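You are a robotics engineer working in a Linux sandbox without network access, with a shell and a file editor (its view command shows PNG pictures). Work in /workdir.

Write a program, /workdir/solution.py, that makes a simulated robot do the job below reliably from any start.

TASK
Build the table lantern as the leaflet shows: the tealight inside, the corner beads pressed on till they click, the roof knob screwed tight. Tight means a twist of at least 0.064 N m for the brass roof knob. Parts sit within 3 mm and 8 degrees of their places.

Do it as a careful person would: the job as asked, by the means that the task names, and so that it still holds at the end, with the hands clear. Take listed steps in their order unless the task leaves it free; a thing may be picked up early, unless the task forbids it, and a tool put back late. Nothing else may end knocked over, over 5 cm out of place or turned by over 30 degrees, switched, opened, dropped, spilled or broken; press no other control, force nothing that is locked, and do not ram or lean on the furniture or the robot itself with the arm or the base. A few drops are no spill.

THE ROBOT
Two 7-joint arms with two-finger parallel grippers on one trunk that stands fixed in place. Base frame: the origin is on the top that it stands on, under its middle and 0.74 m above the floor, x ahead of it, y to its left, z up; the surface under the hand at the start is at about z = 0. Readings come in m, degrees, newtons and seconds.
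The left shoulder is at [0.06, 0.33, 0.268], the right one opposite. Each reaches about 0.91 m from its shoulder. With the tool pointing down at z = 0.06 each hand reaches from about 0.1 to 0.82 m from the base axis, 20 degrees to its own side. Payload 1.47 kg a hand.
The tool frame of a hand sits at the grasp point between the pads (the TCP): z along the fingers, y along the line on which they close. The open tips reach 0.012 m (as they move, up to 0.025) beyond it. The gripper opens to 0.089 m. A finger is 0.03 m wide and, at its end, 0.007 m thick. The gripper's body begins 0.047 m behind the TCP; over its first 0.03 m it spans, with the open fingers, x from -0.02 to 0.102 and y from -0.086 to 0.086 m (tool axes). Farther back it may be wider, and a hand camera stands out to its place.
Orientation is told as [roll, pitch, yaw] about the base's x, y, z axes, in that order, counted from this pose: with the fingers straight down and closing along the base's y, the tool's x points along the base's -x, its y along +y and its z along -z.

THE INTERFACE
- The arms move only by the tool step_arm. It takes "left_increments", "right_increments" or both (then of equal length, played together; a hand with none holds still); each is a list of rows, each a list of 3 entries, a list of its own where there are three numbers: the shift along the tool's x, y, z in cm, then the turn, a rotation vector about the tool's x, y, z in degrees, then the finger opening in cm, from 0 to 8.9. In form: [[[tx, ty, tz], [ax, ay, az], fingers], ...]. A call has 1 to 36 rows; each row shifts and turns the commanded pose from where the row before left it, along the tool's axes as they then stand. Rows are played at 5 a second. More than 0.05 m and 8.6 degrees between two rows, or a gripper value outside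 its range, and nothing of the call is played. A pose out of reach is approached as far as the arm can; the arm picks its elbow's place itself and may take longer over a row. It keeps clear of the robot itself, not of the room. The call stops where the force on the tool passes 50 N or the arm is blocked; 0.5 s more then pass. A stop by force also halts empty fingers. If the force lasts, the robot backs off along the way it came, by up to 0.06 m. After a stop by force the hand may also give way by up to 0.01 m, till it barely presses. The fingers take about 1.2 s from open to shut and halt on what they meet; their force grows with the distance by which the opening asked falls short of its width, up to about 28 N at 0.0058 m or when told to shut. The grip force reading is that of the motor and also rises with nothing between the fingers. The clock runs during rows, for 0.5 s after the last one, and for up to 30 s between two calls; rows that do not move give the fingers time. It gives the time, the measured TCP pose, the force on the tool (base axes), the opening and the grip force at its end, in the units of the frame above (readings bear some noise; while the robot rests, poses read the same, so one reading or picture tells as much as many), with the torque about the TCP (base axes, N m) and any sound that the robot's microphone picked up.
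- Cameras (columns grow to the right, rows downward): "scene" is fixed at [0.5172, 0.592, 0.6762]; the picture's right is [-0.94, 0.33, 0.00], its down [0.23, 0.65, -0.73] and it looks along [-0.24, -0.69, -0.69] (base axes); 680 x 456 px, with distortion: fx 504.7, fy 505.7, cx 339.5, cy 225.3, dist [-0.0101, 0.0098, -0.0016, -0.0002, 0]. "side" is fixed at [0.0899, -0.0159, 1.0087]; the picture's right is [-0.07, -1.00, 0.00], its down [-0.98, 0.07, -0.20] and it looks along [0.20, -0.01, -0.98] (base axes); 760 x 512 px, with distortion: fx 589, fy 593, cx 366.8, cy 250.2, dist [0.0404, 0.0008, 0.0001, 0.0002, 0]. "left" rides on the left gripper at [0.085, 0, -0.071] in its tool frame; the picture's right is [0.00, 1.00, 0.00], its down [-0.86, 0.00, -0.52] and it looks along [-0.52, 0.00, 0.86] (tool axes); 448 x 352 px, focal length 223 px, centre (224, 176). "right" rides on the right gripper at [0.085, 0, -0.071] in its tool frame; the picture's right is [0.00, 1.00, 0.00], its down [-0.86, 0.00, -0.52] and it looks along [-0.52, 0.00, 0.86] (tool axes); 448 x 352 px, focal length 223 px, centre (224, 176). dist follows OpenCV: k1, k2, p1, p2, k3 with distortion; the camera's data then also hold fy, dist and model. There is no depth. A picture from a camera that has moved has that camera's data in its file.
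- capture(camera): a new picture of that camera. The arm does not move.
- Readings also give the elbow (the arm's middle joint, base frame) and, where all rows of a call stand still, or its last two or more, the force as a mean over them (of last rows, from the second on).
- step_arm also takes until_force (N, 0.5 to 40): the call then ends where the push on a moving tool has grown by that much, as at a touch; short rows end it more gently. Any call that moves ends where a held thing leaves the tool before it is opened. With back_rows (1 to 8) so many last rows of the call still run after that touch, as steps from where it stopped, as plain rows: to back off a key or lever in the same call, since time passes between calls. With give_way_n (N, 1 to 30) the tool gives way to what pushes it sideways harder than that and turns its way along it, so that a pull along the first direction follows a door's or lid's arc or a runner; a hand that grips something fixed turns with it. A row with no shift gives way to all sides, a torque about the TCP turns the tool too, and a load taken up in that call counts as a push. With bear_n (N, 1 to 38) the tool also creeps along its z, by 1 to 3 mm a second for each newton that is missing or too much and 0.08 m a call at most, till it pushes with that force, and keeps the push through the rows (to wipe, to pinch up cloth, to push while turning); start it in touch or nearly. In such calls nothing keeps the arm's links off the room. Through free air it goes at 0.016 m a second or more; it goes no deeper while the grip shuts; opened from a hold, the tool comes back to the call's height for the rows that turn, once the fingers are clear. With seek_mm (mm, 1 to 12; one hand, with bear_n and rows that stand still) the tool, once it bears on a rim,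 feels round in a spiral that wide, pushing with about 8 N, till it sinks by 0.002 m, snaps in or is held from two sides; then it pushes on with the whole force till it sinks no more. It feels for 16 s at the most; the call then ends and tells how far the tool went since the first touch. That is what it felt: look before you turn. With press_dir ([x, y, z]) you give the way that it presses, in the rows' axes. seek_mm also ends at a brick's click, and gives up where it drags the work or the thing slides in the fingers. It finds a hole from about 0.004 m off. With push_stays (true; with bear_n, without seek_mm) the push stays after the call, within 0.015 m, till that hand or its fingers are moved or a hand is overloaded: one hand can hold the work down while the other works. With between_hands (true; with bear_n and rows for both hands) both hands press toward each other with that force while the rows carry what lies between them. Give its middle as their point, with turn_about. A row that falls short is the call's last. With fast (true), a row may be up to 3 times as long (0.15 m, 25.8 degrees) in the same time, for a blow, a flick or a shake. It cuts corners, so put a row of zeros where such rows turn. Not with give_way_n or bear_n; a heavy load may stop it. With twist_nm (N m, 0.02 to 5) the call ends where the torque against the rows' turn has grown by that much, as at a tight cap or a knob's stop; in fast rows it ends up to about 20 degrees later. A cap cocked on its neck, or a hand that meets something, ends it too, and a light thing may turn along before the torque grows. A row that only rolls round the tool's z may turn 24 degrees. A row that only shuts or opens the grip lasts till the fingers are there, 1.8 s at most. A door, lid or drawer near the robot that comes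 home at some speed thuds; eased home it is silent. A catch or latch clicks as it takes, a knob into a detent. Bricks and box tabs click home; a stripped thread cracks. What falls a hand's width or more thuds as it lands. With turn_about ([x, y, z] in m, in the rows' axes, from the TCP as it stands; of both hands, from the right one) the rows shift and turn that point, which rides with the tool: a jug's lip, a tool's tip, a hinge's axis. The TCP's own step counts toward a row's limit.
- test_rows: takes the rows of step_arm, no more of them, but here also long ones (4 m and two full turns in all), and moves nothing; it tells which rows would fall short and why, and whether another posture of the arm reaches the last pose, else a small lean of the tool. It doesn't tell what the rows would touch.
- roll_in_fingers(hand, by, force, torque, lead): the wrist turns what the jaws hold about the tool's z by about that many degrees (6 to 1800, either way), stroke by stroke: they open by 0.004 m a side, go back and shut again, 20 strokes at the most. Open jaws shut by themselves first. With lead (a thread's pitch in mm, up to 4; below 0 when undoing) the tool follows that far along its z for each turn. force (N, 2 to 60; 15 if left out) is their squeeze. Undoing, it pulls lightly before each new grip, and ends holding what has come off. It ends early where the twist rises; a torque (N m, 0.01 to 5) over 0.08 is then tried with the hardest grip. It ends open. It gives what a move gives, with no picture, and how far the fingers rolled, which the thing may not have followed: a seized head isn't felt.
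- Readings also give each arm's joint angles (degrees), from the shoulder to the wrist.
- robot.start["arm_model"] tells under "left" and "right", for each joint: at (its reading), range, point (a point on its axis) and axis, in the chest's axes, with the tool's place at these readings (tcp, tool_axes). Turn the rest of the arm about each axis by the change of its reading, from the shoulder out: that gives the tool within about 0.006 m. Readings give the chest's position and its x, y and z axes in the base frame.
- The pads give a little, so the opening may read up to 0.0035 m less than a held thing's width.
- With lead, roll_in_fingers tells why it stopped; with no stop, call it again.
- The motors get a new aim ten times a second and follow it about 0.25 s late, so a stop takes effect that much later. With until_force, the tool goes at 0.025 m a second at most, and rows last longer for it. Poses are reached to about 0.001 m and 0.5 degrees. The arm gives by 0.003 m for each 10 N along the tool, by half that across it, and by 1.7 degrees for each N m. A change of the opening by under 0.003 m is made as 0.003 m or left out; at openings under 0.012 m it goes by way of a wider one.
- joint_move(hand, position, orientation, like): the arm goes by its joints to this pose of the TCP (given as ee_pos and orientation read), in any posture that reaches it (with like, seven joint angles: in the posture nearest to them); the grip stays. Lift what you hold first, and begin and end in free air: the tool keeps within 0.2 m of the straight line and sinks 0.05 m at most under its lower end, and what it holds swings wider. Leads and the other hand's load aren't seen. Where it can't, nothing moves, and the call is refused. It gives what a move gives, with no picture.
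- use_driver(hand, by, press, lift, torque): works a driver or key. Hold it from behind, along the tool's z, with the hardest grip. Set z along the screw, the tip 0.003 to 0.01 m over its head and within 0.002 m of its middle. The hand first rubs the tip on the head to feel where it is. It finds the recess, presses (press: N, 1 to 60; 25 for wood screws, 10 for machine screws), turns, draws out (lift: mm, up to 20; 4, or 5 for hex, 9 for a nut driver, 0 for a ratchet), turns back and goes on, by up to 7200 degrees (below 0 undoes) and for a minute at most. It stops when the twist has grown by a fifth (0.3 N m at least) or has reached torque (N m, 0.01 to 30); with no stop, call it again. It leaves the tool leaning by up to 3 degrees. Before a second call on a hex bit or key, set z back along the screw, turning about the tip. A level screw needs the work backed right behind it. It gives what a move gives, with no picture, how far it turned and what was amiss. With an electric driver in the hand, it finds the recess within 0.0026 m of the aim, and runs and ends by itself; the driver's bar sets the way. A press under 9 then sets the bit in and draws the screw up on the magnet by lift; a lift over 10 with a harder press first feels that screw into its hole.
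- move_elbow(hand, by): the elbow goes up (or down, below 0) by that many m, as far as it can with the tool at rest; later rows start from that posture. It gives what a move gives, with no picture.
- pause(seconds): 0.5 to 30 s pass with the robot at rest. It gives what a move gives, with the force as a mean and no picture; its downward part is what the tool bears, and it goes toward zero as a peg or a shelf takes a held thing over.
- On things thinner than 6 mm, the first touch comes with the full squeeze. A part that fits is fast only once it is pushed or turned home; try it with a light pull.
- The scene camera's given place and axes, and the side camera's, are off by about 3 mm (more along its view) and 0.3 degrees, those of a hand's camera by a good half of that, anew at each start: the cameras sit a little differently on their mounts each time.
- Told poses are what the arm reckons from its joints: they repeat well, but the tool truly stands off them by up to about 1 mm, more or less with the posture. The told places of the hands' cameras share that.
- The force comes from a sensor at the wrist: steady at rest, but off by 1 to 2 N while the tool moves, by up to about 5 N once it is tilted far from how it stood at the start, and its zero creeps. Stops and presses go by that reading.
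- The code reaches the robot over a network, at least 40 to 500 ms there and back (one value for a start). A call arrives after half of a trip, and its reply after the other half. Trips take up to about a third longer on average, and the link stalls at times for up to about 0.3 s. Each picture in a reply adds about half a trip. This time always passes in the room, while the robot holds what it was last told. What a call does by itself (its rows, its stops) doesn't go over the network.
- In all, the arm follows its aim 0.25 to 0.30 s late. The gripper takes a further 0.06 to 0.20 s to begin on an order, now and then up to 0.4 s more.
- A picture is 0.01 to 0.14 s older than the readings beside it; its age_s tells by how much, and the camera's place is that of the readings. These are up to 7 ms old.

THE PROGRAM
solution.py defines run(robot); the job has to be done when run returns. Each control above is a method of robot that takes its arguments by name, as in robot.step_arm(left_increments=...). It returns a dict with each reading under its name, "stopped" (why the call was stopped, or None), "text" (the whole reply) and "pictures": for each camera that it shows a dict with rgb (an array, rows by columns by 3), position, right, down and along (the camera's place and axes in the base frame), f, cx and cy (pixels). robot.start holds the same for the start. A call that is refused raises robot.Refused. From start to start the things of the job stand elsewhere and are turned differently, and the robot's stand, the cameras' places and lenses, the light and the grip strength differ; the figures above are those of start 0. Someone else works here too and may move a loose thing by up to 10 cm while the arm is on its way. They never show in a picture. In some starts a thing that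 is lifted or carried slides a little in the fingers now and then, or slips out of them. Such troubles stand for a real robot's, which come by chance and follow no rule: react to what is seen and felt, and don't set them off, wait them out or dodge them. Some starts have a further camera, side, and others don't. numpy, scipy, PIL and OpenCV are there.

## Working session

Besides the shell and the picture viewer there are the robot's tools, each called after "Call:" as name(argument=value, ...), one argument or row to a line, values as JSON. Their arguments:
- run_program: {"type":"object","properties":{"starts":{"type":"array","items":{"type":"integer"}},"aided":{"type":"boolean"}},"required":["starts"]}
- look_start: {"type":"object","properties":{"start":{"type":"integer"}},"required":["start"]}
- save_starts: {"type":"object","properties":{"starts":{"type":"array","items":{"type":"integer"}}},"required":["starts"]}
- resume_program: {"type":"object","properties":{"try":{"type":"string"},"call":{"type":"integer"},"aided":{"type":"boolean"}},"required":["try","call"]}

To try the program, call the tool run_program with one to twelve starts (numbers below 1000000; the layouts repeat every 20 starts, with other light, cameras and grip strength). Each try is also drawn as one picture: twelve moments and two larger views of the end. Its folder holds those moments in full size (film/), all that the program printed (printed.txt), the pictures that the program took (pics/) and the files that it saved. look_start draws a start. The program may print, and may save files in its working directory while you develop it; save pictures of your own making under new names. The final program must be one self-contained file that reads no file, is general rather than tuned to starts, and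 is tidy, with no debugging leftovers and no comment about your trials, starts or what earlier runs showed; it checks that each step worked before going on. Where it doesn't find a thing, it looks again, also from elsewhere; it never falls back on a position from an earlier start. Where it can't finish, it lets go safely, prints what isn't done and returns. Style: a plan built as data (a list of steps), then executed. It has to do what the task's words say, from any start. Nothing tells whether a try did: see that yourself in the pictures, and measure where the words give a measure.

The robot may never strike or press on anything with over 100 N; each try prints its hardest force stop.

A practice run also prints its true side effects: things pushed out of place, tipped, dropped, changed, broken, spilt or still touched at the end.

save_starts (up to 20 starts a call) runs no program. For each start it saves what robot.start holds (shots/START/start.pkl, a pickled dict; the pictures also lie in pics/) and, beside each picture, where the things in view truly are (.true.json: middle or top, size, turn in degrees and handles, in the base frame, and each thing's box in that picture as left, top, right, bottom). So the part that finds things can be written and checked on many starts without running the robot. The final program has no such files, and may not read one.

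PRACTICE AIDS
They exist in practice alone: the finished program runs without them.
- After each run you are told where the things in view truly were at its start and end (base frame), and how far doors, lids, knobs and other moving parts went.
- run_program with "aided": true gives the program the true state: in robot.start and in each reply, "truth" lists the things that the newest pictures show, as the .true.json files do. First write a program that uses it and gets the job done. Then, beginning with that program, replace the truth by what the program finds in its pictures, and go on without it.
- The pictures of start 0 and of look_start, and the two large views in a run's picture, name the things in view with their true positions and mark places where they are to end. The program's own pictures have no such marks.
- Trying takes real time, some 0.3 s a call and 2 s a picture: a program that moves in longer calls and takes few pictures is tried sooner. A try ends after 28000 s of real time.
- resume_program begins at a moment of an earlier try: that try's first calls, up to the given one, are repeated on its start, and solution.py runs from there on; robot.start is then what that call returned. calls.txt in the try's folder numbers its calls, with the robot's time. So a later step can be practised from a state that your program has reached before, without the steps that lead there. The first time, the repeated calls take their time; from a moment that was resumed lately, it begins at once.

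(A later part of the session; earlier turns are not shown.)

```bash
cd /workdir && cat mk.sh && wc -l src/*.py dev.py && cat src/a_base.py src/b_hand.py
```

```text
#!/bin/bash
cd /workdir; if [ "$1" = final ]; then cat src/[a-g]_*.py > solution.py; else cat src/[a-g]_*.py dev.py > solution.py; fi; python -c "exec(open('solution.py').read().replace(\"open('log.txt','w')\",'None'))"
  178 src/a_base.py
  120 src/b_hand.py
  202 src/c_view.py
  163 src/d_parts.py
   58 src/e_find.py
  128 src/f_bench.py
  427 src/g_job.py
   72 dev.py
 1348 total
"""Builds the table lantern as its leaflet shows.

Lengths are in millimetres and angles in degrees, in the robot's base frame.
"""
import functools
from collections.abc import Callable
from dataclasses import dataclass

import cv2
import numpy as np

# ---------------------------------------------------------------- geometry

UP = np.array([0.0, 0.0, 1.0])
TOOL_DOWN = np.diag([-1.0, 1.0, -1.0])


class Trouble(Exception):
    """A step did not work out as planned."""


class Missing(Trouble):
    """A part is not where it was."""

    def __init__(self, part):
        super().__init__(f"the {part.kind.name} is not where it was")
        self.part = part


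class GiveUp(Trouble):
    """Trying again will not help."""


def vec(*values):
    return np.array(values, float)


def norm(v):
    return float(np.linalg.norm(v))


def lattice(xs, ys, zs):
    return np.stack(np.meshgrid(xs, ys, zs), -1).reshape(-1, 3).astype(float)


def rot(turn):
    """The rotation matrix of a rotation vector."""
    return cv2.Rodrigues(np.radians(np.asarray(turn, float)))[0]


def turn_of(R):
    """The rotation vector of a rotation matrix that turns by less than half a turn."""
    sine = vec(R[2, 1] - R[1, 2], R[0, 2] - R[2, 0], R[1, 0] - R[0, 1]) / 2
    return sine / max(norm(sine), 1e-12) * np.degrees(np.arctan2(norm(sine), (np.trace(R) - 1) / 2))


def rz(angle):
    c, s = np.cos(np.radians(angle)), np.sin(np.radians(angle))
    return np.array([[c, -s, 0], [s, c, 0], [0, 0, 1]])


def heading(v):
    return float(np.degrees(np.arctan2(v[1], v[0])))


def wrap(angle, period=360):
    return (angle + period / 2) % period - period / 2


class Pose:
    """A place p and axes R; a @ b chains two poses."""

    def __init__(self, p=(0, 0, 0), R=None):
        self.p = np.array(p, float)
        self.R = np.eye(3) if R is None else R

    def __matmul__(self, other):
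        return Pose(self.at(other.p), self.R @ other.R)

    def at(self, points):
        return np.asarray(points, float) @ self.R.T + self.p

    def inverse(self):
        return Pose(-self.R.T @ self.p, self.R.T)

    def shifted(self, by):
        return Pose(self.p + by, self.R)

    def at_height(self, z):
        return Pose((self.p[0], self.p[1], z), self.R)

    def nudged(self, six):
        """Shifted along and turned about its own axes."""
        return self @ Pose(six[:3], rot(six[3:]))

    def near(self, other, shift, turn):
        cosine = (np.trace(self.R.T @ other.R) - 1) / 2
        return norm(self.p - other.p) <= shift and cosine >= np.cos(np.radians(turn))

    @property
    def yaw(self):
        return heading(self.R[:, 1]) - 90


def upright(x, y, z=0.0, yaw=0.0):
    return Pose((x, y, z), rz(yaw))


def tool_down(x, y, z, yaw):
    return Pose((x, y, z), rz(yaw) @ TOOL_DOWN)


# A solid is an array of boxes; each box is its middle, its three axes and its half sizes.

def box(xs, ys, zs):
    ends = np.array([xs, ys, zs], float)
    return np.vstack([ends.mean(1), np.eye(3), abs(ends[:, 1] - ends[:, 0]) / 2])[None]


def column(radius, zs):
    slab = box((-.97 * radius, .97 * radius), (-.45 * radius, .45 * radius), zs)
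    return around(slab, 4, 45)


def placed(rows, pose):
    """Boxes or edges taken to a pose: the first row is a point, all but the last are directions."""
    rows = rows.copy()
    rows[:, :-1] = rows[:, :-1] @ pose.R.T
    rows[:, 0] += pose.p
    return rows


def around(rows, count=4, step=90):
    return np.concatenate([placed(rows, upright(0, 0, 0, step * k)) for k in range(count)])


def corners(block):
    return block[0] + (lattice((-1, 1), (-1, 1), (-1, 1)) * block[4]) @ block[1:4]


def heights(solid):
    """How low and how high each box reaches."""
    reach = (abs(solid[:, 1:4, 2]) * solid[:, 4]).sum(1)
    return solid[:, 0, 2] - reach, solid[:, 0, 2] + reach


def gap(solid, other):
    """The gap between two solids, below zero where they overlap."""
    a, b = np.broadcast_arrays(solid[:, None], other[None])
    ways = np.cross(a[:, :, 1:4, None], b[:, :, None, 1:4]).reshape(*a.shape[:2], 9, 3)
    ways = np.concatenate([a[:, :, 1:4], b[:, :, 1:4], ways], 2)
    length = np.linalg.norm(ways, axis=3)
    apart = abs(ways @ (b - a)[:, :, 0, :, None])
    for c in (a, b):
        apart -= abs(ways @ c[:, :, 1:4].swapaxes(2, 3)) @ c[:, :, 4, :, None]
    return np.where(length > .01, apart[..., 0] / np.maximum(length, .01), -np.inf).max(2).min(initial=np.inf)


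def grown(solid, by):
    solid = solid.copy()
    solid[:, 4] += by
    return solid


def inside(points, solid):
    local = np.einsum("bij,pbj->pbi", solid[:, 1:4], points[:, None] - solid[:, 0])
    return (abs(local) < solid[:, 4]).all(2).any(1)


def hidden(points, eye, solid):
    """Which points the solid hides from the eye."""
    axes, half = solid[:, 1:4], solid[:, 4]
    start = np.einsum("bij,bj->bi", axes, eye - solid[:, 0])
    way = np.einsum("bij,pj->pbi", axes, points - eye) + 1e-9
    a, b = (-half - start) / way, (half - start) / way
    enter, leave = np.minimum(a, b).max(2), np.maximum(a, b).min(2)
    short_of_point = 1 - 3 / np.linalg.norm(points - eye, axis=1)[:, None]
    return ((enter < leave) & (leave > 0) & (enter < short_of_point)).any(1)


# ---------------------------------------------------------------- the hands

OPEN = 88.9
ROW_SHIFT, ROW_TURN, MOST_ROWS = 48.0, 8.3, 36
SHOULDER_Z, TOOL_LENGTH, WRIST_OFFSET, SPAN = 268.0, 247.0, 76.0, (114.0, 641.0)


def tip_reach(opening):
    """How far the finger tips reach beyond the TCP; they swing forward as they close."""
    return np.sqrt(55.0 ** 2 - ((opening - 18) / 2) ** 2) - 30


def fingers(opening):
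    tip, half = tip_reach(opening), opening / 2
    return around(np.concatenate([box((-16, 16), (half, half + 7.5), (tip - 22, tip)),
                                  box((-16, 16), (half, half + 14), (tip - 42, tip - 22)),
                                  box((-18, 18), (max(half - 8, .7 * half), half + 28), (tip - 58, tip - 42)),
                                  box((-18, 18), (.6 * half, .25 * opening + 65), (-85, tip - 58))]), 2, 180)


def gripper(opening):
    """The gripper with its camera as a solid in the tool's frame."""
    return np.concatenate([fingers(opening),
                           box((-24, 24), (-52, 52), (-85, -47)),
                           box((-36, 36), (-55, 55), (-130, -85)),
                           box((-45, 45), (-55, 55), (-250, -130)),
                           box((-62, -35), (-18, 18), (-122, -80)),
                           box((68, 103), (-20, 20), (-110, -58))])


class Hand:
    """One arm with its gripper and camera. Its aim is the pose that was last commanded."""

    def __init__(self, robot, side):
        self.robot, self.side = robot, side
        self.sign = 1 if side == "left" else -1
        self.shoulder = vec(60, 330 * self.sign, SHOULDER_Z)
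        self.mount, self.calibrated, self.heard = np.zeros(6), False, ""
        self.read(robot.start)
        self.aim, self.grip = self.pose, min(self.width, OPEN)

    def read(self, reply):
        roll, pitch, yaw = reply[self.side + "_orientation"]
        self.pose = Pose(1000 * np.array(reply[self.side + "_ee_pos"]),
                         rz(yaw) @ rot((0, pitch, 0)) @ rot((roll, 0, 0)) @ TOOL_DOWN)
        self.width = 1000 * reply[self.side + "_width"]
        self.twist = reply[self.side + "_ft_torque"][2]
        self.joints = reply[self.side + "_joint angles"]
        self.elbow = 1000 * np.array(reply[self.side + "_elbow"])
        self.heard += str(reply.get("heard", ""))
        self.reply = reply

    def wrist(self, pose):
        """The angle of the last joint at a pose, with the elbow straight up."""
        return wrap(self.sign * (pose.yaw - heading(pose.p - self.shoulder)) - 180)

    def margin(self, pose):
        """How far a pose lies within the arm's reach."""
        axis = pose.R[:, 2]
        out = pose.p - TOOL_LENGTH * axis - self.shoulder
        across = out - axis * (out @ axis)
        span = norm(out - WRIST_OFFSET * across / norm(across))
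        beside_shoulder = norm((pose.p - 200 * axis - self.shoulder)[:2])
        return min(span - SPAN[0], SPAN[1] - span, beside_shoulder - 172)

    def polar(self, pose, wrist):
        """A pose as numbers that blend into a path round the shoulder, short of the wrist's stop."""
        out = pose.p - self.shoulder
        yaw = heading(out) + self.sign * (wrist + 180)
        return np.r_[norm(out[:2]), heading(out), out[2], yaw, turn_of(rz(-yaw) @ pose.R @ TOOL_DOWN)]

    def from_polar(self, radius, bearing, height, yaw, *tilt):
        return Pose(self.shoulder + rz(bearing) @ (radius, 0, height), rz(yaw) @ rot(tilt) @ TOOL_DOWN)

    def path(self, way, shift=ROW_SHIFT):
        """The poses, one to a row, that lead from the aim through those of a way."""
        wrist = self.joints[6] + wrap(self.wrist(self.aim) - self.joints[6])
        a, poses = self.polar(self.aim, wrist), []
        for pose in way:
            turn = wrap(self.wrist(pose) - wrist)
            wrist = wrist + turn if abs(turn) < 20 else self.wrist(pose)
            b = self.polar(pose, wrist)
            length = norm((b - a)[:3] * (1, np.radians(max(a[0], b[0])), 1))
            count = int(np.ceil(max(1, length / shift, norm((b - a)[3:]) / ROW_TURN)))
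            poses += [self.from_polar(*c) for c in np.linspace(a, b, count + 1)[1:]]
            a = b
        return poses

    def move(self, *way, grip=None, shift=ROW_SHIFT, rest=0, **options):
        """Goes through the poses; gives why the arm stopped early, or None."""
        self.grip = self.grip if grip is None else float(np.clip(grip, 0, OPEN))
        poses = [self.aim] + self.path(way or [self.aim], shift)
        poses += poses[-1:] * rest
        steps = [a.inverse() @ b for a, b in zip(poses, poses[1:])]
        rows = [[(step.p / 10).tolist(), np.round(turn_of(step.R), 6).tolist(), self.grip / 10] for step in steps]
        stopped = None
        while rows and not stopped:
            self.read(self.robot.step_arm(**{self.side + "_increments": rows[:MOST_ROWS]}, **options))
            rows, stopped = rows[MOST_ROWS:], self.reply["stopped"]
        aim = poses[-1]
        if stopped:
            aim = min(self.path(way or [self.aim], .3), key=lambda pose: norm(pose.p - self.pose.p))
        miss = aim.inverse() @ self.pose
        if aim.near(self.pose, 10, 10):
            turn = turn_of(miss.R)
            self.aim = aim.nudged(np.r_[miss.p - np.clip(miss.p, -.6, .6), turn - np.clip(turn, -.3, .3)])
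        else:
            self.aim = self.pose
        return stopped

    def do(self, control, **arguments):
        """Uses one of the robot's own controls on this hand; gives why it stopped."""
        self.read(getattr(self.robot, control)(hand=self.side, **arguments))
        self.aim = self.pose
        return self.reply["stopped"]

    def look(self):
        return View(self, self.robot.capture(camera=self.side)["pictures"][self.side])
```

```bash
cd /workdir && cat src/c_view.py src/d_parts.py
```

```text
# ---------------------------------------------------------------- measuring by edges

# An edge sample is a point, its direction with the thing's inside to the left, and a tint:
# the mix of red, green and blue in which the inside is the brighter, or ANY.
ANY, REDDER, YELLOWER, WHITER = (0, 0, 0), (1, 0, 0), (0, 0, -1), (.5, 0, .5)
BRASSY, COPPERY = (1, 0, -1), (1, -1, 0)


def line(a, b, tint, step=3.0):
    a, b = vec(*a), vec(*b)
    count = max(2, int(norm(b - a) / step))
    points = a + (np.arange(count)[:, None] + .5) / count * (b - a)
    return np.stack(np.broadcast_arrays(points, (b - a) / norm(b - a), vec(*tint)), 1)


def ring(middle, radius, tint, count=24, axes=np.eye(3)):
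    angles = np.arange(count) * 2 * np.pi / count
    out = np.stack([np.cos(angles), np.sin(angles), 0 * angles], 1)
    return np.stack(np.broadcast_arrays(vec(*middle) + radius * out @ axes.T,
                                        np.cross(UP, out) @ axes.T, vec(*tint)), 1)


def square(half, z, tint, trim=1.0, step=3.0):
    return around(line((half, trim - half, z), (half, half - trim, z), tint, step))


def hole(edges):
    return edges * vec(1, -1, 1)[:, None]


def flanks(eye, x, y, radius, zs, tint, step=4.0):
    """The two sides of an upright cylinder as the eye sees it."""
    across = rz(heading(eye - (x, y, 0)))[:, 1] * radius
    low, high = vec(x, y, zs[0]), vec(x, y, zs[1])
    return np.concatenate([line(low + across, high + across, tint, step),
                           line(high - across, low - across, tint, step)])


def drum(eye, radius, height, tint):
    """The outline of an upright cylinder as the eye sees it."""
    top, foot = ring((0, 0, height), radius, tint, 40), ring((0, 0, 0), radius, tint, 40)
    return np.where(foot[:, :1] @ eye[:, None] > radius ** 2, foot, top)


def outline(eye, block, tint, step=3.0):
    """The edges of a box that stand out against what lies behind it."""
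    middle, half, edges = block[0, 0], block[0, 4], []
    for k in range(3):
        along, first, second = np.roll(np.eye(3), -k, 0)
        for a, b in ((first, second), (second, -first), (-first, -second), (-second, first)):
            corner = middle + (a + b) * half
            facing = [(eye - corner) @ side > 0 for side in (a, b)]
            if facing[0] != facing[1]:
                reach = along * (half - 1) * (1 if facing[0] else -1)
                edges.append(line(corner - reach, corner + reach, tint, step))
    return np.concatenate(edges)


def ball(eye, middle, radius, tint):
    """The outline of a ball as the eye sees it."""
    toward = (eye - middle) / norm(eye - middle)
    across = rz(heading(toward))[:, 1]
    return ring(middle, radius * (1 + .5 * (radius / norm(eye - middle)) ** 2), tint, 28,
                np.stack([across, np.cross(toward, across), toward], 1))


# Hue, saturation and brightness, once the table's felt has set the white balance.
COLOURS = {"felt": ((72, 160), (.1, .34), (50, 225)),
           "wood": ((28, 70), (.07, .78), (135, 999)),
           "white": ((-60, 300), (0, .22), (160, 999)),
           "copper": ((14, 33), (.5, 1), (70, 999)),
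           "brass": ((30, 58), (.45, 1), (50, 999)),
           "red": ((-20, 14), (.55, 1), (50, 999)),
           "yellow": ((37, 62), (.44, 1), (90, 999)),
           "green": ((72, 150), (.35, 1), (45, 200)),
           "blue": ((200, 250), (.25, 1), (45, 999)),
           "any": ((-60, 300), (0, 1), (0, 9999))}
FELT = vec(128, 150, 123)
TABLE = lattice(np.arange(-40, 720, 4), np.arange(-680, 440, 4), 0)


def bits_of(colours):
    return sum(1 << list(COLOURS).index(name) for name in colours.split())


class View:
    """A picture of a hand's camera."""

    def __init__(self, hand, picture):
        self.hand = hand
        self.image = picture["rgb"].astype(np.float32)
        u, _, v = np.linalg.svd(np.array([picture["right"], picture["down"], picture["along"]]).T)
        self.told = Pose(1000 * np.array(picture["position"]), u @ v)
        self.focal, self.middle = picture["f"], vec(picture["cx"] - .5, picture["cy"] - .5)
        self.tool = hand.pose
        self.fingers = placed(fingers(hand.width), hand.pose)

    def colours(self):
        """For each pixel one bit per colour; no bit on the border and on the gripper."""
        image = cv2.GaussianBlur(self.image, (3, 3), .6) + 1
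        shown = np.zeros(image.shape[:2], np.uint8)
        shown[1:-18, 1:-1] = 1
        for block in self.fingers:
            cv2.fillConvexPoly(shown, cv2.convexHull(np.int32(self.pixels(corners(block)) + .5)), 0)
        spots = self.spots(TABLE)
        table = np.vstack([image[spots][shown[spots] > 0], FELT])
        greenness = table[:, 1] / table[:, 0]
        felt = np.median(table[greenness >= np.percentile(greenness, 60)], 0)
        hsv = cv2.cvtColor(np.float32(image * FELT / felt), cv2.COLOR_RGB2HSV)
        hsv[..., 0] = (hsv[..., 0] + 60) % 360 - 60
        bits = sum(((hsv >= np.transpose(limits)[0]) & (hsv <= np.transpose(limits)[1])).all(2) << bit
                   for bit, limits in enumerate(COLOURS.values()))
        return np.where(bits & 1, bits_of("felt any"), bits) * shown

    @property
    def camera(self):
        return self.told.nudged(self.hand.mount)

    def pixels(self, points, camera=None):
        seen = (camera or self.camera).inverse().at(points)
        return self.middle + self.focal * seen[..., :2] / np.maximum(seen[..., 2:], 1)

    def spots(self, points):
        """The rows and columns of the pixels nearest to the points."""
        pixels = np.clip(self.pixels(points) + .5, 0, vec(*self.image.shape[1::-1]) - 1).astype(int)
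        return pixels[..., 1], pixels[..., 0]

    def shows(self, points, colours):
        """Which points the picture shows in one of the colours, and which it shows at all."""
        bits = self.colours[self.spots(points)]
        return bits & bits_of(colours) > 0, bits > 0

    def sees(self, points, blinds=None):
        """Which points are in the picture and not behind the fingers or the blinds."""
        pixels = self.pixels(points)
        inside = ((pixels > 3) & (pixels < vec(*self.image.shape[1::-1]) - (4, 18))).all(1)
        solid = self.fingers if blinds is None else np.concatenate([self.fingers, blinds])
        return inside & ~hidden(points, self.camera.p, solid)

    def match(self, edges, reach):
        """For each sample the nearest strong edge: its pixel, its normal and whether there is one."""
        pixels = self.pixels(edges[:, 0])
        along = self.pixels(edges[:, 0] + .1 * edges[:, 1]) - pixels
        along /= np.linalg.norm(along, axis=1)[:, None] + 1e-12
        out = along[:, ::-1] * (-1, 1)
        steps = np.arange(-reach - 1, reach + 1.01, .25)
        grid = (pixels[:, None, None] + steps[:, None, None] * out[:, None, None]
                + vec(-.8, 0, .8)[:, None] * along[:, None, None]).reshape(len(edges), -1, 2)
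        profile = cv2.remap(self.image, grid.astype(np.float32), None, cv2.INTER_CUBIC,
                            borderMode=cv2.BORDER_REPLICATE).reshape(len(edges), -1, 3, 3).mean(2)
        fall, steps = profile[:, :-6] - profile[:, 6:], steps[3:-3]
        strength = np.where(edges[:, 2].any(1)[:, None], np.einsum("psc,pc->ps", fall, edges[:, 2]),
                            .7 * np.linalg.norm(fall, axis=2))
        before, here, after = strength[:, :-2], strength[:, 1:-1], strength[:, 2:]
        peaks = np.where((here >= before) & (here > after), here, 0)
        best = np.arange(len(edges)), np.argmax(peaks * np.exp(-.5 * (steps[1:-1] / reach) ** 2), 1)
        bend = np.minimum(before[best] - 2 * here[best] + after[best], -1e-6)
        offset = steps[1:-1][best[1]] + np.clip((before[best] - after[best]) / bend / 8, -.25, .25)
        return pixels + offset[:, None] * out, out, peaks[best] > 8


def fit(edges_for, pose, views, spread, reaches=(4, 3, 2, 1.5), blinds=None, mount_spread=0):
    """Lays a thing's edges on the pictures.

    Gives its pose and the share of its visible edges that are where they belong. With a
    mount_spread it also learns how the camera sits on the hand.
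    """
    spread = np.r_[spread, mount_spread * vec(1, 1, 1, .1, .1, .1), .3]
    free = np.flatnonzero(spread)
    hand, x, share = views[0].hand, np.zeros(13), 0.0
    mount = hand.mount
    for reach in reaches:
        now, matches, visible = pose.nudged(x[:6]), [], 0
        for view in views:
            edges = edges_for(now.inverse().at(view.camera.p))
            edges = edges[view.sees(now.at(edges[:, 0]), blinds)]
            visible += len(edges)
            if len(edges):
                pixels, out, found = view.match(placed(edges, now), reach)
                matches.append((view, edges[found], pixels[found], out[found]))
        if sum(len(match[1]) for match in matches) < 8:
            return pose, 0.0

        def misses(x):
            at = pose.nudged(x[:6])
            return np.concatenate([
                ((view.pixels(at.at(edges[:, 0]), view.told.nudged(mount + x[6:12])) - pixels) * out).sum(1)
                + x[12] * edges[:, 2].any(1) for view, edges, pixels, out in matches])

        for _ in range(3):
            miss = misses(x)
            slope = np.stack([(misses(x + 1e-3 * np.eye(13)[k]) - miss) / 1e-3 for k in free], 1)
            weight = 2 / (1 + (4 * miss / reach) ** 2) ** 1.5
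            prior = 1 / spread[free] ** 2
            x[free] -= np.linalg.solve(slope.T @ (slope * weight[:, None]) + np.diag(prior),
                                       slope.T @ (weight * miss) + prior * x[free])
        hand.mount = mount + x[6:12]
        share = (abs(misses(x)) < .7).sum() / visible
    return pose.nudged(x[:6]), share


# ---------------------------------------------------------------- the parts

# A part's frame lies in the middle of its underside, with z up.
ROD, ROD_TOP, BASE_TOP = 50.0, 132.0, 18.0
CORNERS = [(ROD, ROD), (-ROD, ROD), (-ROD, -ROD), (ROD, -ROD)]


@dataclass(frozen=True)
class Grip:
    """Where the finger tips go, the width that they meet there and the turns about z that will do."""
    tips: tuple
    width: float
    opening: float
    turns: tuple = (0,)


@dataclass(eq=False)
class Kind:
    """A sort of part. A sign is points, colours and whether the points show them; the first sign lies on the part."""
    name: str
    solid: np.ndarray
    edges: Callable
    signs: list
    grip: Grip = None
    symmetry: float = 0    # the least turn that leaves it the same; 0 for a round part
    rest: float = 0        # how high it stands when it is laid out
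    turns: range = range(1)    # the turns at which it is looked for
    lookalikes: tuple = (0,)   # turns that only a close look tells apart
    lean: float = .3


def slab(half, zs):
    return box((-half, half), (-half, half), zs)


def on_ring(radius, z, count=16):
    return ring((0, 0, z), radius, ANY, count)[:, 0]


def on_disc(radius, z):
    return np.vstack([on_ring(radius, z, 8), on_ring(radius / 2, z, 4)])


def on_square(half, z, step=20):
    return square(half, z, ANY, 0, step)[:, 0]


def base_edges(eye):
    recess = placed(hole(square(10.8, BASE_TOP, REDDER, 2.5)), upright(ROD, ROD))
    rods = [flanks(eye, x, y, 2, (30, ROD_TOP - 6), YELLOWER) for x, y in CORNERS]
    return np.concatenate([square(69, BASE_TOP, REDDER, 7), around(recess),
                           hole(ring((0, 0, BASE_TOP), 23.4, REDDER, 36))] + rods)


def post_edges(eye):
    """A post's grooves face -x and -y."""
    z = 100
    plain = line((10, -9, z), (10, 9, z), ANY, 1.5)
    grooved = np.concatenate([line((-10, a, z), (-10, b, z), ANY, 1.2) for a, b in ((9, 3), (-3, -9))]
                             + [line((-9, 2, z), (-7, 2, z), ANY, .7), line((-7, -2, z), (-9, -2, z), ANY, .7),
                                line((-6, 1, z), (-6, -1, z), ANY, .7)])
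    sides = outline(eye, POST.solid, ANY, 6)
    return np.concatenate([around(np.concatenate([plain, grooved]), 2), hole(ring((0, 0, z), 2.4, REDDER, 16)),
                           sides[sides[:, 0, 2] < z - .1]])


def frame_edges(eye):
    return np.concatenate([square(64, 9, REDDER, 6), hole(square(40, 9, REDDER, 4)),
                           around(hole(ring((ROD, ROD, 9), 2.5, REDDER, 12)))])


def roof_edges(eye):
    eave = [line((47, -34, 7.3), (47, 34, 7.3), COPPERY), line((46, 36, 7.3), (36, 46, 7.3), COPPERY, 2)]
    return np.concatenate([around(np.concatenate(eave)), ring((0, 0, 50), 12, ANY)])


def panel(colour):
    def border(x, z):
        return np.vstack([lattice((-x, x), 0, np.linspace(20, 85, 6)), lattice(np.linspace(-30, 30, 6), 0, z)])

    def edges(eye):
        every = outline(eye, pane, ANY)
        return every[every[:, 0, 2] > 14]

    pane = box((-43.5, 43.5), (-1.5, 1.5), (0, 95))
    return Kind(colour + " panel", pane, edges, [(border(38, 85), colour, True), (border(52, 105), colour, False)],
                Grip((0, 0, 71), 3, 30), symmetry=180, rest=4, turns=range(0, 180, 6), lean=4)


BASE = Kind("base", np.concatenate([slab(69, (0, BASE_TOP)), around(box((48, 52), (48, 52), (0, ROD_TOP)))]),
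            base_edges,
            [(lattice((-62, -20, 20, 62), (-62, -20, 20, 62), BASE_TOP), "wood white", True),
             (on_square(77, 14), "felt", True)], symmetry=90, turns=range(0, 90, 5))
DISH = Kind("dish", column(22.5, (0, 14)), lambda eye: drum(eye, 22.5, 14, BRASSY),
            [(on_disc(17, 10), "brass wood white", True), (on_ring(20, 12), "brass", True),
             (on_ring(29, 7), "felt", True)], Grip((0, 0, 5.5), 45, 62))
TEALIGHT = Kind("tealight", column(19, (0, 17)), lambda eye: drum(eye, 19, 17, WHITER),
                [(on_disc(15, 17), "white", True), (on_ring(26, 10), "felt", True)], Grip((0, 0, 12.3), 38, 56))
POST = Kind("post", slab(10, (0, 100)), post_edges,
            [(lattice((-5, 5), (-5, 5), (25, 50, 75, 96)), "wood brass", True),
             (on_square(16, 100, 8), "wood brass", False)],
            Grip((0, 0, 73), 20, 36, (0, 90, 180, 270)), symmetry=360, rest=12, turns=range(0, 90, 15),
            lookalikes=(0, 90, 180, 270))
RED, YELLOW, GREEN, BLUE = map(panel, ("red", "yellow", "green", "blue"))
FRAME = Kind("frame", around(box((40, 64), (-40, 64), (0, 9))), frame_edges,
             [(np.vstack([on_square(46, 9, 30), on_square(58, 9)]), "wood white", True),
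              (lattice((-25, 0, 25), (-25, 0, 25), 9), "wood white", False), (on_square(72, 9), "wood white", False)],
             Grip((52, 0, 1.5), 24, 44, (90, 270)), symmetry=90, rest=14, turns=range(0, 90, 5))
BEAD = Kind("bead", column(8, (0, 15)), lambda eye: ball(eye, vec(0, 0, 7), 8.5, WHITER),
            [(on_disc(5, 7), "white wood", True), (on_ring(13, 7), "felt", True)], Grip((0, 0, 1.5), 16, 32))
ROOF = Kind("roof", np.concatenate([around(box((-47, 47), (-35, 35), (0, 10)), 2), slab(34, (10, 20)),
                                    slab(23, (20, 30)), column(12, (30, 50)), slab(2, (50, 58))]), roof_edges,
            [(np.vstack([on_square(39, 12), on_square(25, 25, 25)]), "copper", True), (on_square(55, 7), "felt", True)],
            Grip((0, 0, 37), 24, 44, (0, 30, 60)), symmetry=90, turns=range(0, 90, 6))
KNOB = Kind("knob", column(9.5, (0, 17.5)), lambda eye: ball(eye, vec(0, 0, 8), 9.6, BRASSY),
            [(on_disc(6, 8), "brass", True), (on_ring(15, 8), "felt", True)], Grip((0, 0, 2), 19.5, 36))

# The posts come in a row on a dark board.
PEGS = lattice((-81, -27, 27, 81), 0, POST.rest)
BOARD = box((-104, 104), (-28.5, 28.5), (0, POST.rest))
RACK = Kind("post rack", BOARD,
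            lambda eye: np.concatenate([outline(eye, BOARD, ANY, 6)]
                                       + [placed(square(10, 100, REDDER), Pose(peg)) for peg in PEGS]),
            [(np.vstack([PEGS + z * UP for z in (20, 45, 70, 95)]), "wood brass", True),
             (lattice(np.linspace(-98, 98, 9), (-21, 21), POST.rest), "felt wood white", False),
             (np.vstack([lattice(np.linspace(-98, 98, 9), (-35, 35), 6), lattice((-111, 111), (-18, 0, 18), 6)]), "felt", True)],
            symmetry=180, turns=range(0, 180, 4))

# The leaflet leans away from its lower edge.
LEAN = Pose(R=rot((0, -60, 0)))
LEAFLET = Kind("leaflet", placed(box((0, 297), (-210, 210), (-6, 0)), LEAN),
               lambda eye: placed(outline(LEAN.inverse().at(eye), box((0, 297), (-210, 210), (-1, 0)), WHITER, 10), LEAN),
               [(LEAN.at(np.vstack([lattice(8, np.linspace(-200, 200, 21), 0), lattice((40, 80), (-200, 200), 0)])),
                 "white wood", True), (lattice(-6, np.linspace(-200, 200, 21), 0), "white wood", False),
                (LEAN.at(lattice((10, 30, 50), (-220, 220), 0)), "felt", True)], symmetry=360, turns=range(-12, 13, 2))


@dataclass(eq=False)
class Part:
    kind: Kind
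    pose: Pose

    @property
    def solid(self):
        return placed(self.kind.solid, self.pose)

    def edges(self, eye):
        return placed(self.kind.edges(self.pose.inverse().at(eye)), self.pose)


def solid_of(parts):
    return np.concatenate([np.zeros((0, 5, 3))] + [part.solid for part in parts])


def edges_of(parts, among):
    """The edges of some parts of an assembly, without those that later parts cover."""
    def edges(eye):
        each = [part.edges(eye) for part in parts]
        covers = [grown(solid_of(among[among.index(part) + 1:]), 1.5) for part in parts]
        return np.concatenate([own[~inside(own[:, 0], cover)] for own, cover in zip(each, covers)])
    return edges
```

```bash
cd /workdir && cat src/e_find.py src/f_bench.py
```

```text
# ---------------------------------------------------------------- finding by colour

CELL, RIM = 3.0, 80
GRID = lattice(np.arange(-60 - RIM * CELL, 720 + RIM * CELL, CELL),
               np.arange(-700 - RIM * CELL, 460 + RIM * CELL, CELL), 0)
GRID = GRID.reshape(-1, len(set(GRID[:, 0])), 3)
PLACES = GRID[RIM:-RIM, RIM:-RIM]


def shares(layers, points):
    """For each place on the table, the share of the points that fall on set cells of their layers."""
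    rows, columns = PLACES.shape[:2]
    total = np.zeros((rows, columns), np.uint8)
    for (x, y), layer in zip(np.rint(points[:, :2] / CELL).astype(int) + RIM, layers):
        total += layer[y:y + rows, x:x + columns]
    return total.astype(np.float32) / len(points)


def likeness(kind, views):
    """For each place the turn at which the pictures show the kind's signs best, and how well.

    Felt that any picture shows through the part speaks against it.
    """
    @functools.cache
    def seen(view, z):
        return view.colours[view.spots(GRID + (z + kind.rest) * UP)]

    @functools.cache
    def layer(view, z, colours, wanted):
        return np.uint8((seen(view, z) > 0) & ((seen(view, z) & bits_of(colours) > 0) == wanted))

    def share(view, yaw, points, colours, wanted=True):
        return shares([layer(view, round(z), colours, wanted) for z in points[:, 2]], points @ rz(yaw).T)

    body, results = kind.signs[0][0], []
    for yaw in kind.turns:
        scores = [np.prod([share(view, yaw, *sign) / np.maximum(share(view, yaw, sign[0], "any"), .8)
                           for sign in kind.signs], 0) for view in views]
        sightings = sum(share(view, yaw, body, "any") for view in views)
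        see_through = np.max([share(view, yaw, body, "felt") for view in views], 0)
        results.append((np.max(scores, 0) + sum(scores) / np.maximum(sightings, 1)) / 2 * (1 - see_through))
    return np.take(kind.turns, np.argmax(results, 0)), np.max(results, 0)


def candidates(kind, views, most):
    """The poses at which the pictures show the kind's colours best, each with its likeness."""
    yaws, scores = (a.ravel() for a in likeness(kind, views))
    places = PLACES.reshape(-1, 3) + kind.rest * UP
    for _ in range(most):
        best = scores.argmax()
        if scores[best] < .2:
            return
        distance = np.linalg.norm(places - places[best], axis=1)
        weight = np.maximum(scores - .85 * scores[best], 0) * (distance < 10)
        yield upright(*(weight @ places / weight.sum()), yaws[best]), scores[best]
        scores[distance < 22] = 0


# ---------------------------------------------------------------- what is where

TRAVEL, LOOKOUT = 260.0, 380.0
ARM_FOOT = np.concatenate([column(64, (0, 12)), column(56, (0, 330))])
FIXTURES = np.concatenate([box((-300, 900), (-900, 900), (-20, 0)), column(50, (0, 70)),
                           box((-110, 60), (-28, 28), (70, 105)), box((-120, 25), (-22, 22), (105, 500)),
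                           placed(ARM_FOOT, upright(60, 330)), placed(ARM_FOOT, upright(60, -330))])


def standing(kind, pose):
    return upright(*pose.p[:2], kind.rest, pose.yaw if kind.symmetry else 0)


class Bench:
    """The parts on the table, and the lantern with what is built into it, in its own frame."""

    def __init__(self):
        self.views, self.loose, self.lantern = [], [], None
        self.built = [Part(BASE, Pose())]

    def solid(self, without=None):
        lantern = [placed(solid_of(self.built), self.lantern)] if self.lantern else []
        return np.concatenate([FIXTURES, solid_of([part for part in self.loose if part is not without])] + lantern)

    def find(self, kind, views, count=1, enough=.3):
        """The likeliest parts of a kind in the pictures, apart from the things that are known."""
        known, found = grown(self.solid()[1:], 3), []
        for pose, likeness in candidates(kind, views, count + 10):
            if not inside(pose.at([(0, 0, 5)]), known).any() and len(found) < count + 3:
                pose, share = max((fit(kind.edges, pose, [view], (4, 4, 0, 0, 0, 5)) for view in views),
                                  key=lambda result: result[1])
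                found.append((likeness * share, Part(kind, standing(kind, pose))))
        found.sort(key=lambda result: -result[0])
        return [part for score, part in found[:count] if score > enough]

    def cluttered(self, points):
        """Which points no survey picture shows against bare felt."""
        return ~np.any([view.shows(points, "felt")[0] for view in self.views], 0)

    def free_spots(self):
        """Places on the bare felt, the roomiest first."""
        spots = lattice(np.arange(160, 480, 20), np.arange(-520, 280, 20), 0)
        known, room = self.solid()[1:], np.zeros(len(spots))
        for radius in range(10, 100, 10):
            points = (spots[:, None] + on_ring(radius, 3)).reshape(-1, 3)
            free = ~(self.cluttered(points) | inside(points, grown(known, 5))).reshape(len(spots), -1).any(1)
            room[free & (room == radius - 10)] = radius
        return [(spots[k], room[k]) for k in np.argsort(-room, kind="stable")]


# ---------------------------------------------------------------- choosing grips

TILTS = (0, -10, -20, -30, 15, 30, 40)


def twins(kind, pose):
    """The poses in which a part looks the same as in this one."""
    return [pose @ upright(0, 0, 0, turn) for turn in range(0, 360, kind.symmetry or 30)]


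def holds(kind, tilts):
    """The poses of the tool, in a part's frame, in which it can hold the part."""
    grip = kind.grip
    for tilt in tilts:
        aside = -8 * np.sign(tilt)
        rise = (16 - abs(aside)) * np.sin(np.radians(abs(tilt)))
        lean = Pose(R=rot((0, tilt, 0))) @ Pose((-aside, 0, -tip_reach(grip.width)))
        for twin in twins(kind, Pose()):
            for turn in grip.turns:
                yield twin @ tool_down(*grip.tips, turn).shifted(rise * UP) @ lean


def tilt_of(pose):
    return np.degrees(np.arccos(min(1, -pose.R[2, 2])))


def room_for(tool, solid, obstacles):
    """The gap between a solid that rides on the tool and the obstacles that rise beside it."""
    solid = placed(solid, tool)
    near = np.linalg.norm((obstacles[:, 0] - tool.p)[:, :2], axis=1) < 230 + np.linalg.norm(obstacles[:, 4], axis=1)
    return gap(solid, obstacles[near & (heights(obstacles)[1] > heights(solid)[0].min())])


def effort(hand, tool, opening, obstacles):
    """How awkward it is to come down from the height of travel to a pose; infinite if it can't be done."""
    margin = min(hand.margin(tool), hand.margin(tool.at_height(TRAVEL)))
    wrist = hand.wrist(tool)
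    if margin < 0 or abs(wrist) > 152:
        return np.inf
    room = room_for(tool, gripper(opening), obstacles)
    if room < 2.5:
        return np.inf
    return (.015 * max(0, 50 - margin) ** 2 + .4 * max(0, 14 - room) ** 2
            + .2 * max(0, abs(wrist) - 120) + .02 * abs(wrist - hand.joints[6]))


def best_seating(hand, kind, hold, seat, obstacles):
    """The least effort with which a hand can bring a part to its seat, and the tool's pose there."""
    return min(((effort(hand, twin @ hold, kind.grip.opening, obstacles), twin @ hold) for twin in twins(kind, seat)),
               key=lambda option: option[0])


def pick_options(bench, hands, part, tilts):
    """Effort, hand and hold for each way to pick a part up, the easiest first."""
    obstacles, opening, options = bench.solid(without=part), part.kind.grip.opening, []
    hull = np.concatenate([corners(block) for block in grown(gripper(opening), 4)])
    for rank, hand in enumerate(hands):
        for hold in holds(part.kind, tilts):
            tool = part.pose @ hold
            cost = effort(hand, tool, opening, obstacles)
            if cost < np.inf:
                points = tool.at(hull)
                clutter = bench.cluttered(points[points[:, 2] < 200]).sum()
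                options.append((cost + .5 * clutter + 1.5 * tilt_of(tool) + 12 * rank, hand, hold))
    return sorted(options, key=lambda option: option[0])


def best_carry(bench, hands, part, seat, tilts):
    """Effort, hand and hold with which a part best goes straight to its seat, or None."""
    obstacles, least, best = bench.solid(without=part), np.inf, None
    for cost, hand, hold in pick_options(bench, hands, part, tilts)[:40]:
        if cost < least:
            cost += best_seating(hand, part.kind, hold, seat, obstacles)[0]
            if cost < least:
                least, best = cost, (cost, hand, hold)
    return best
```

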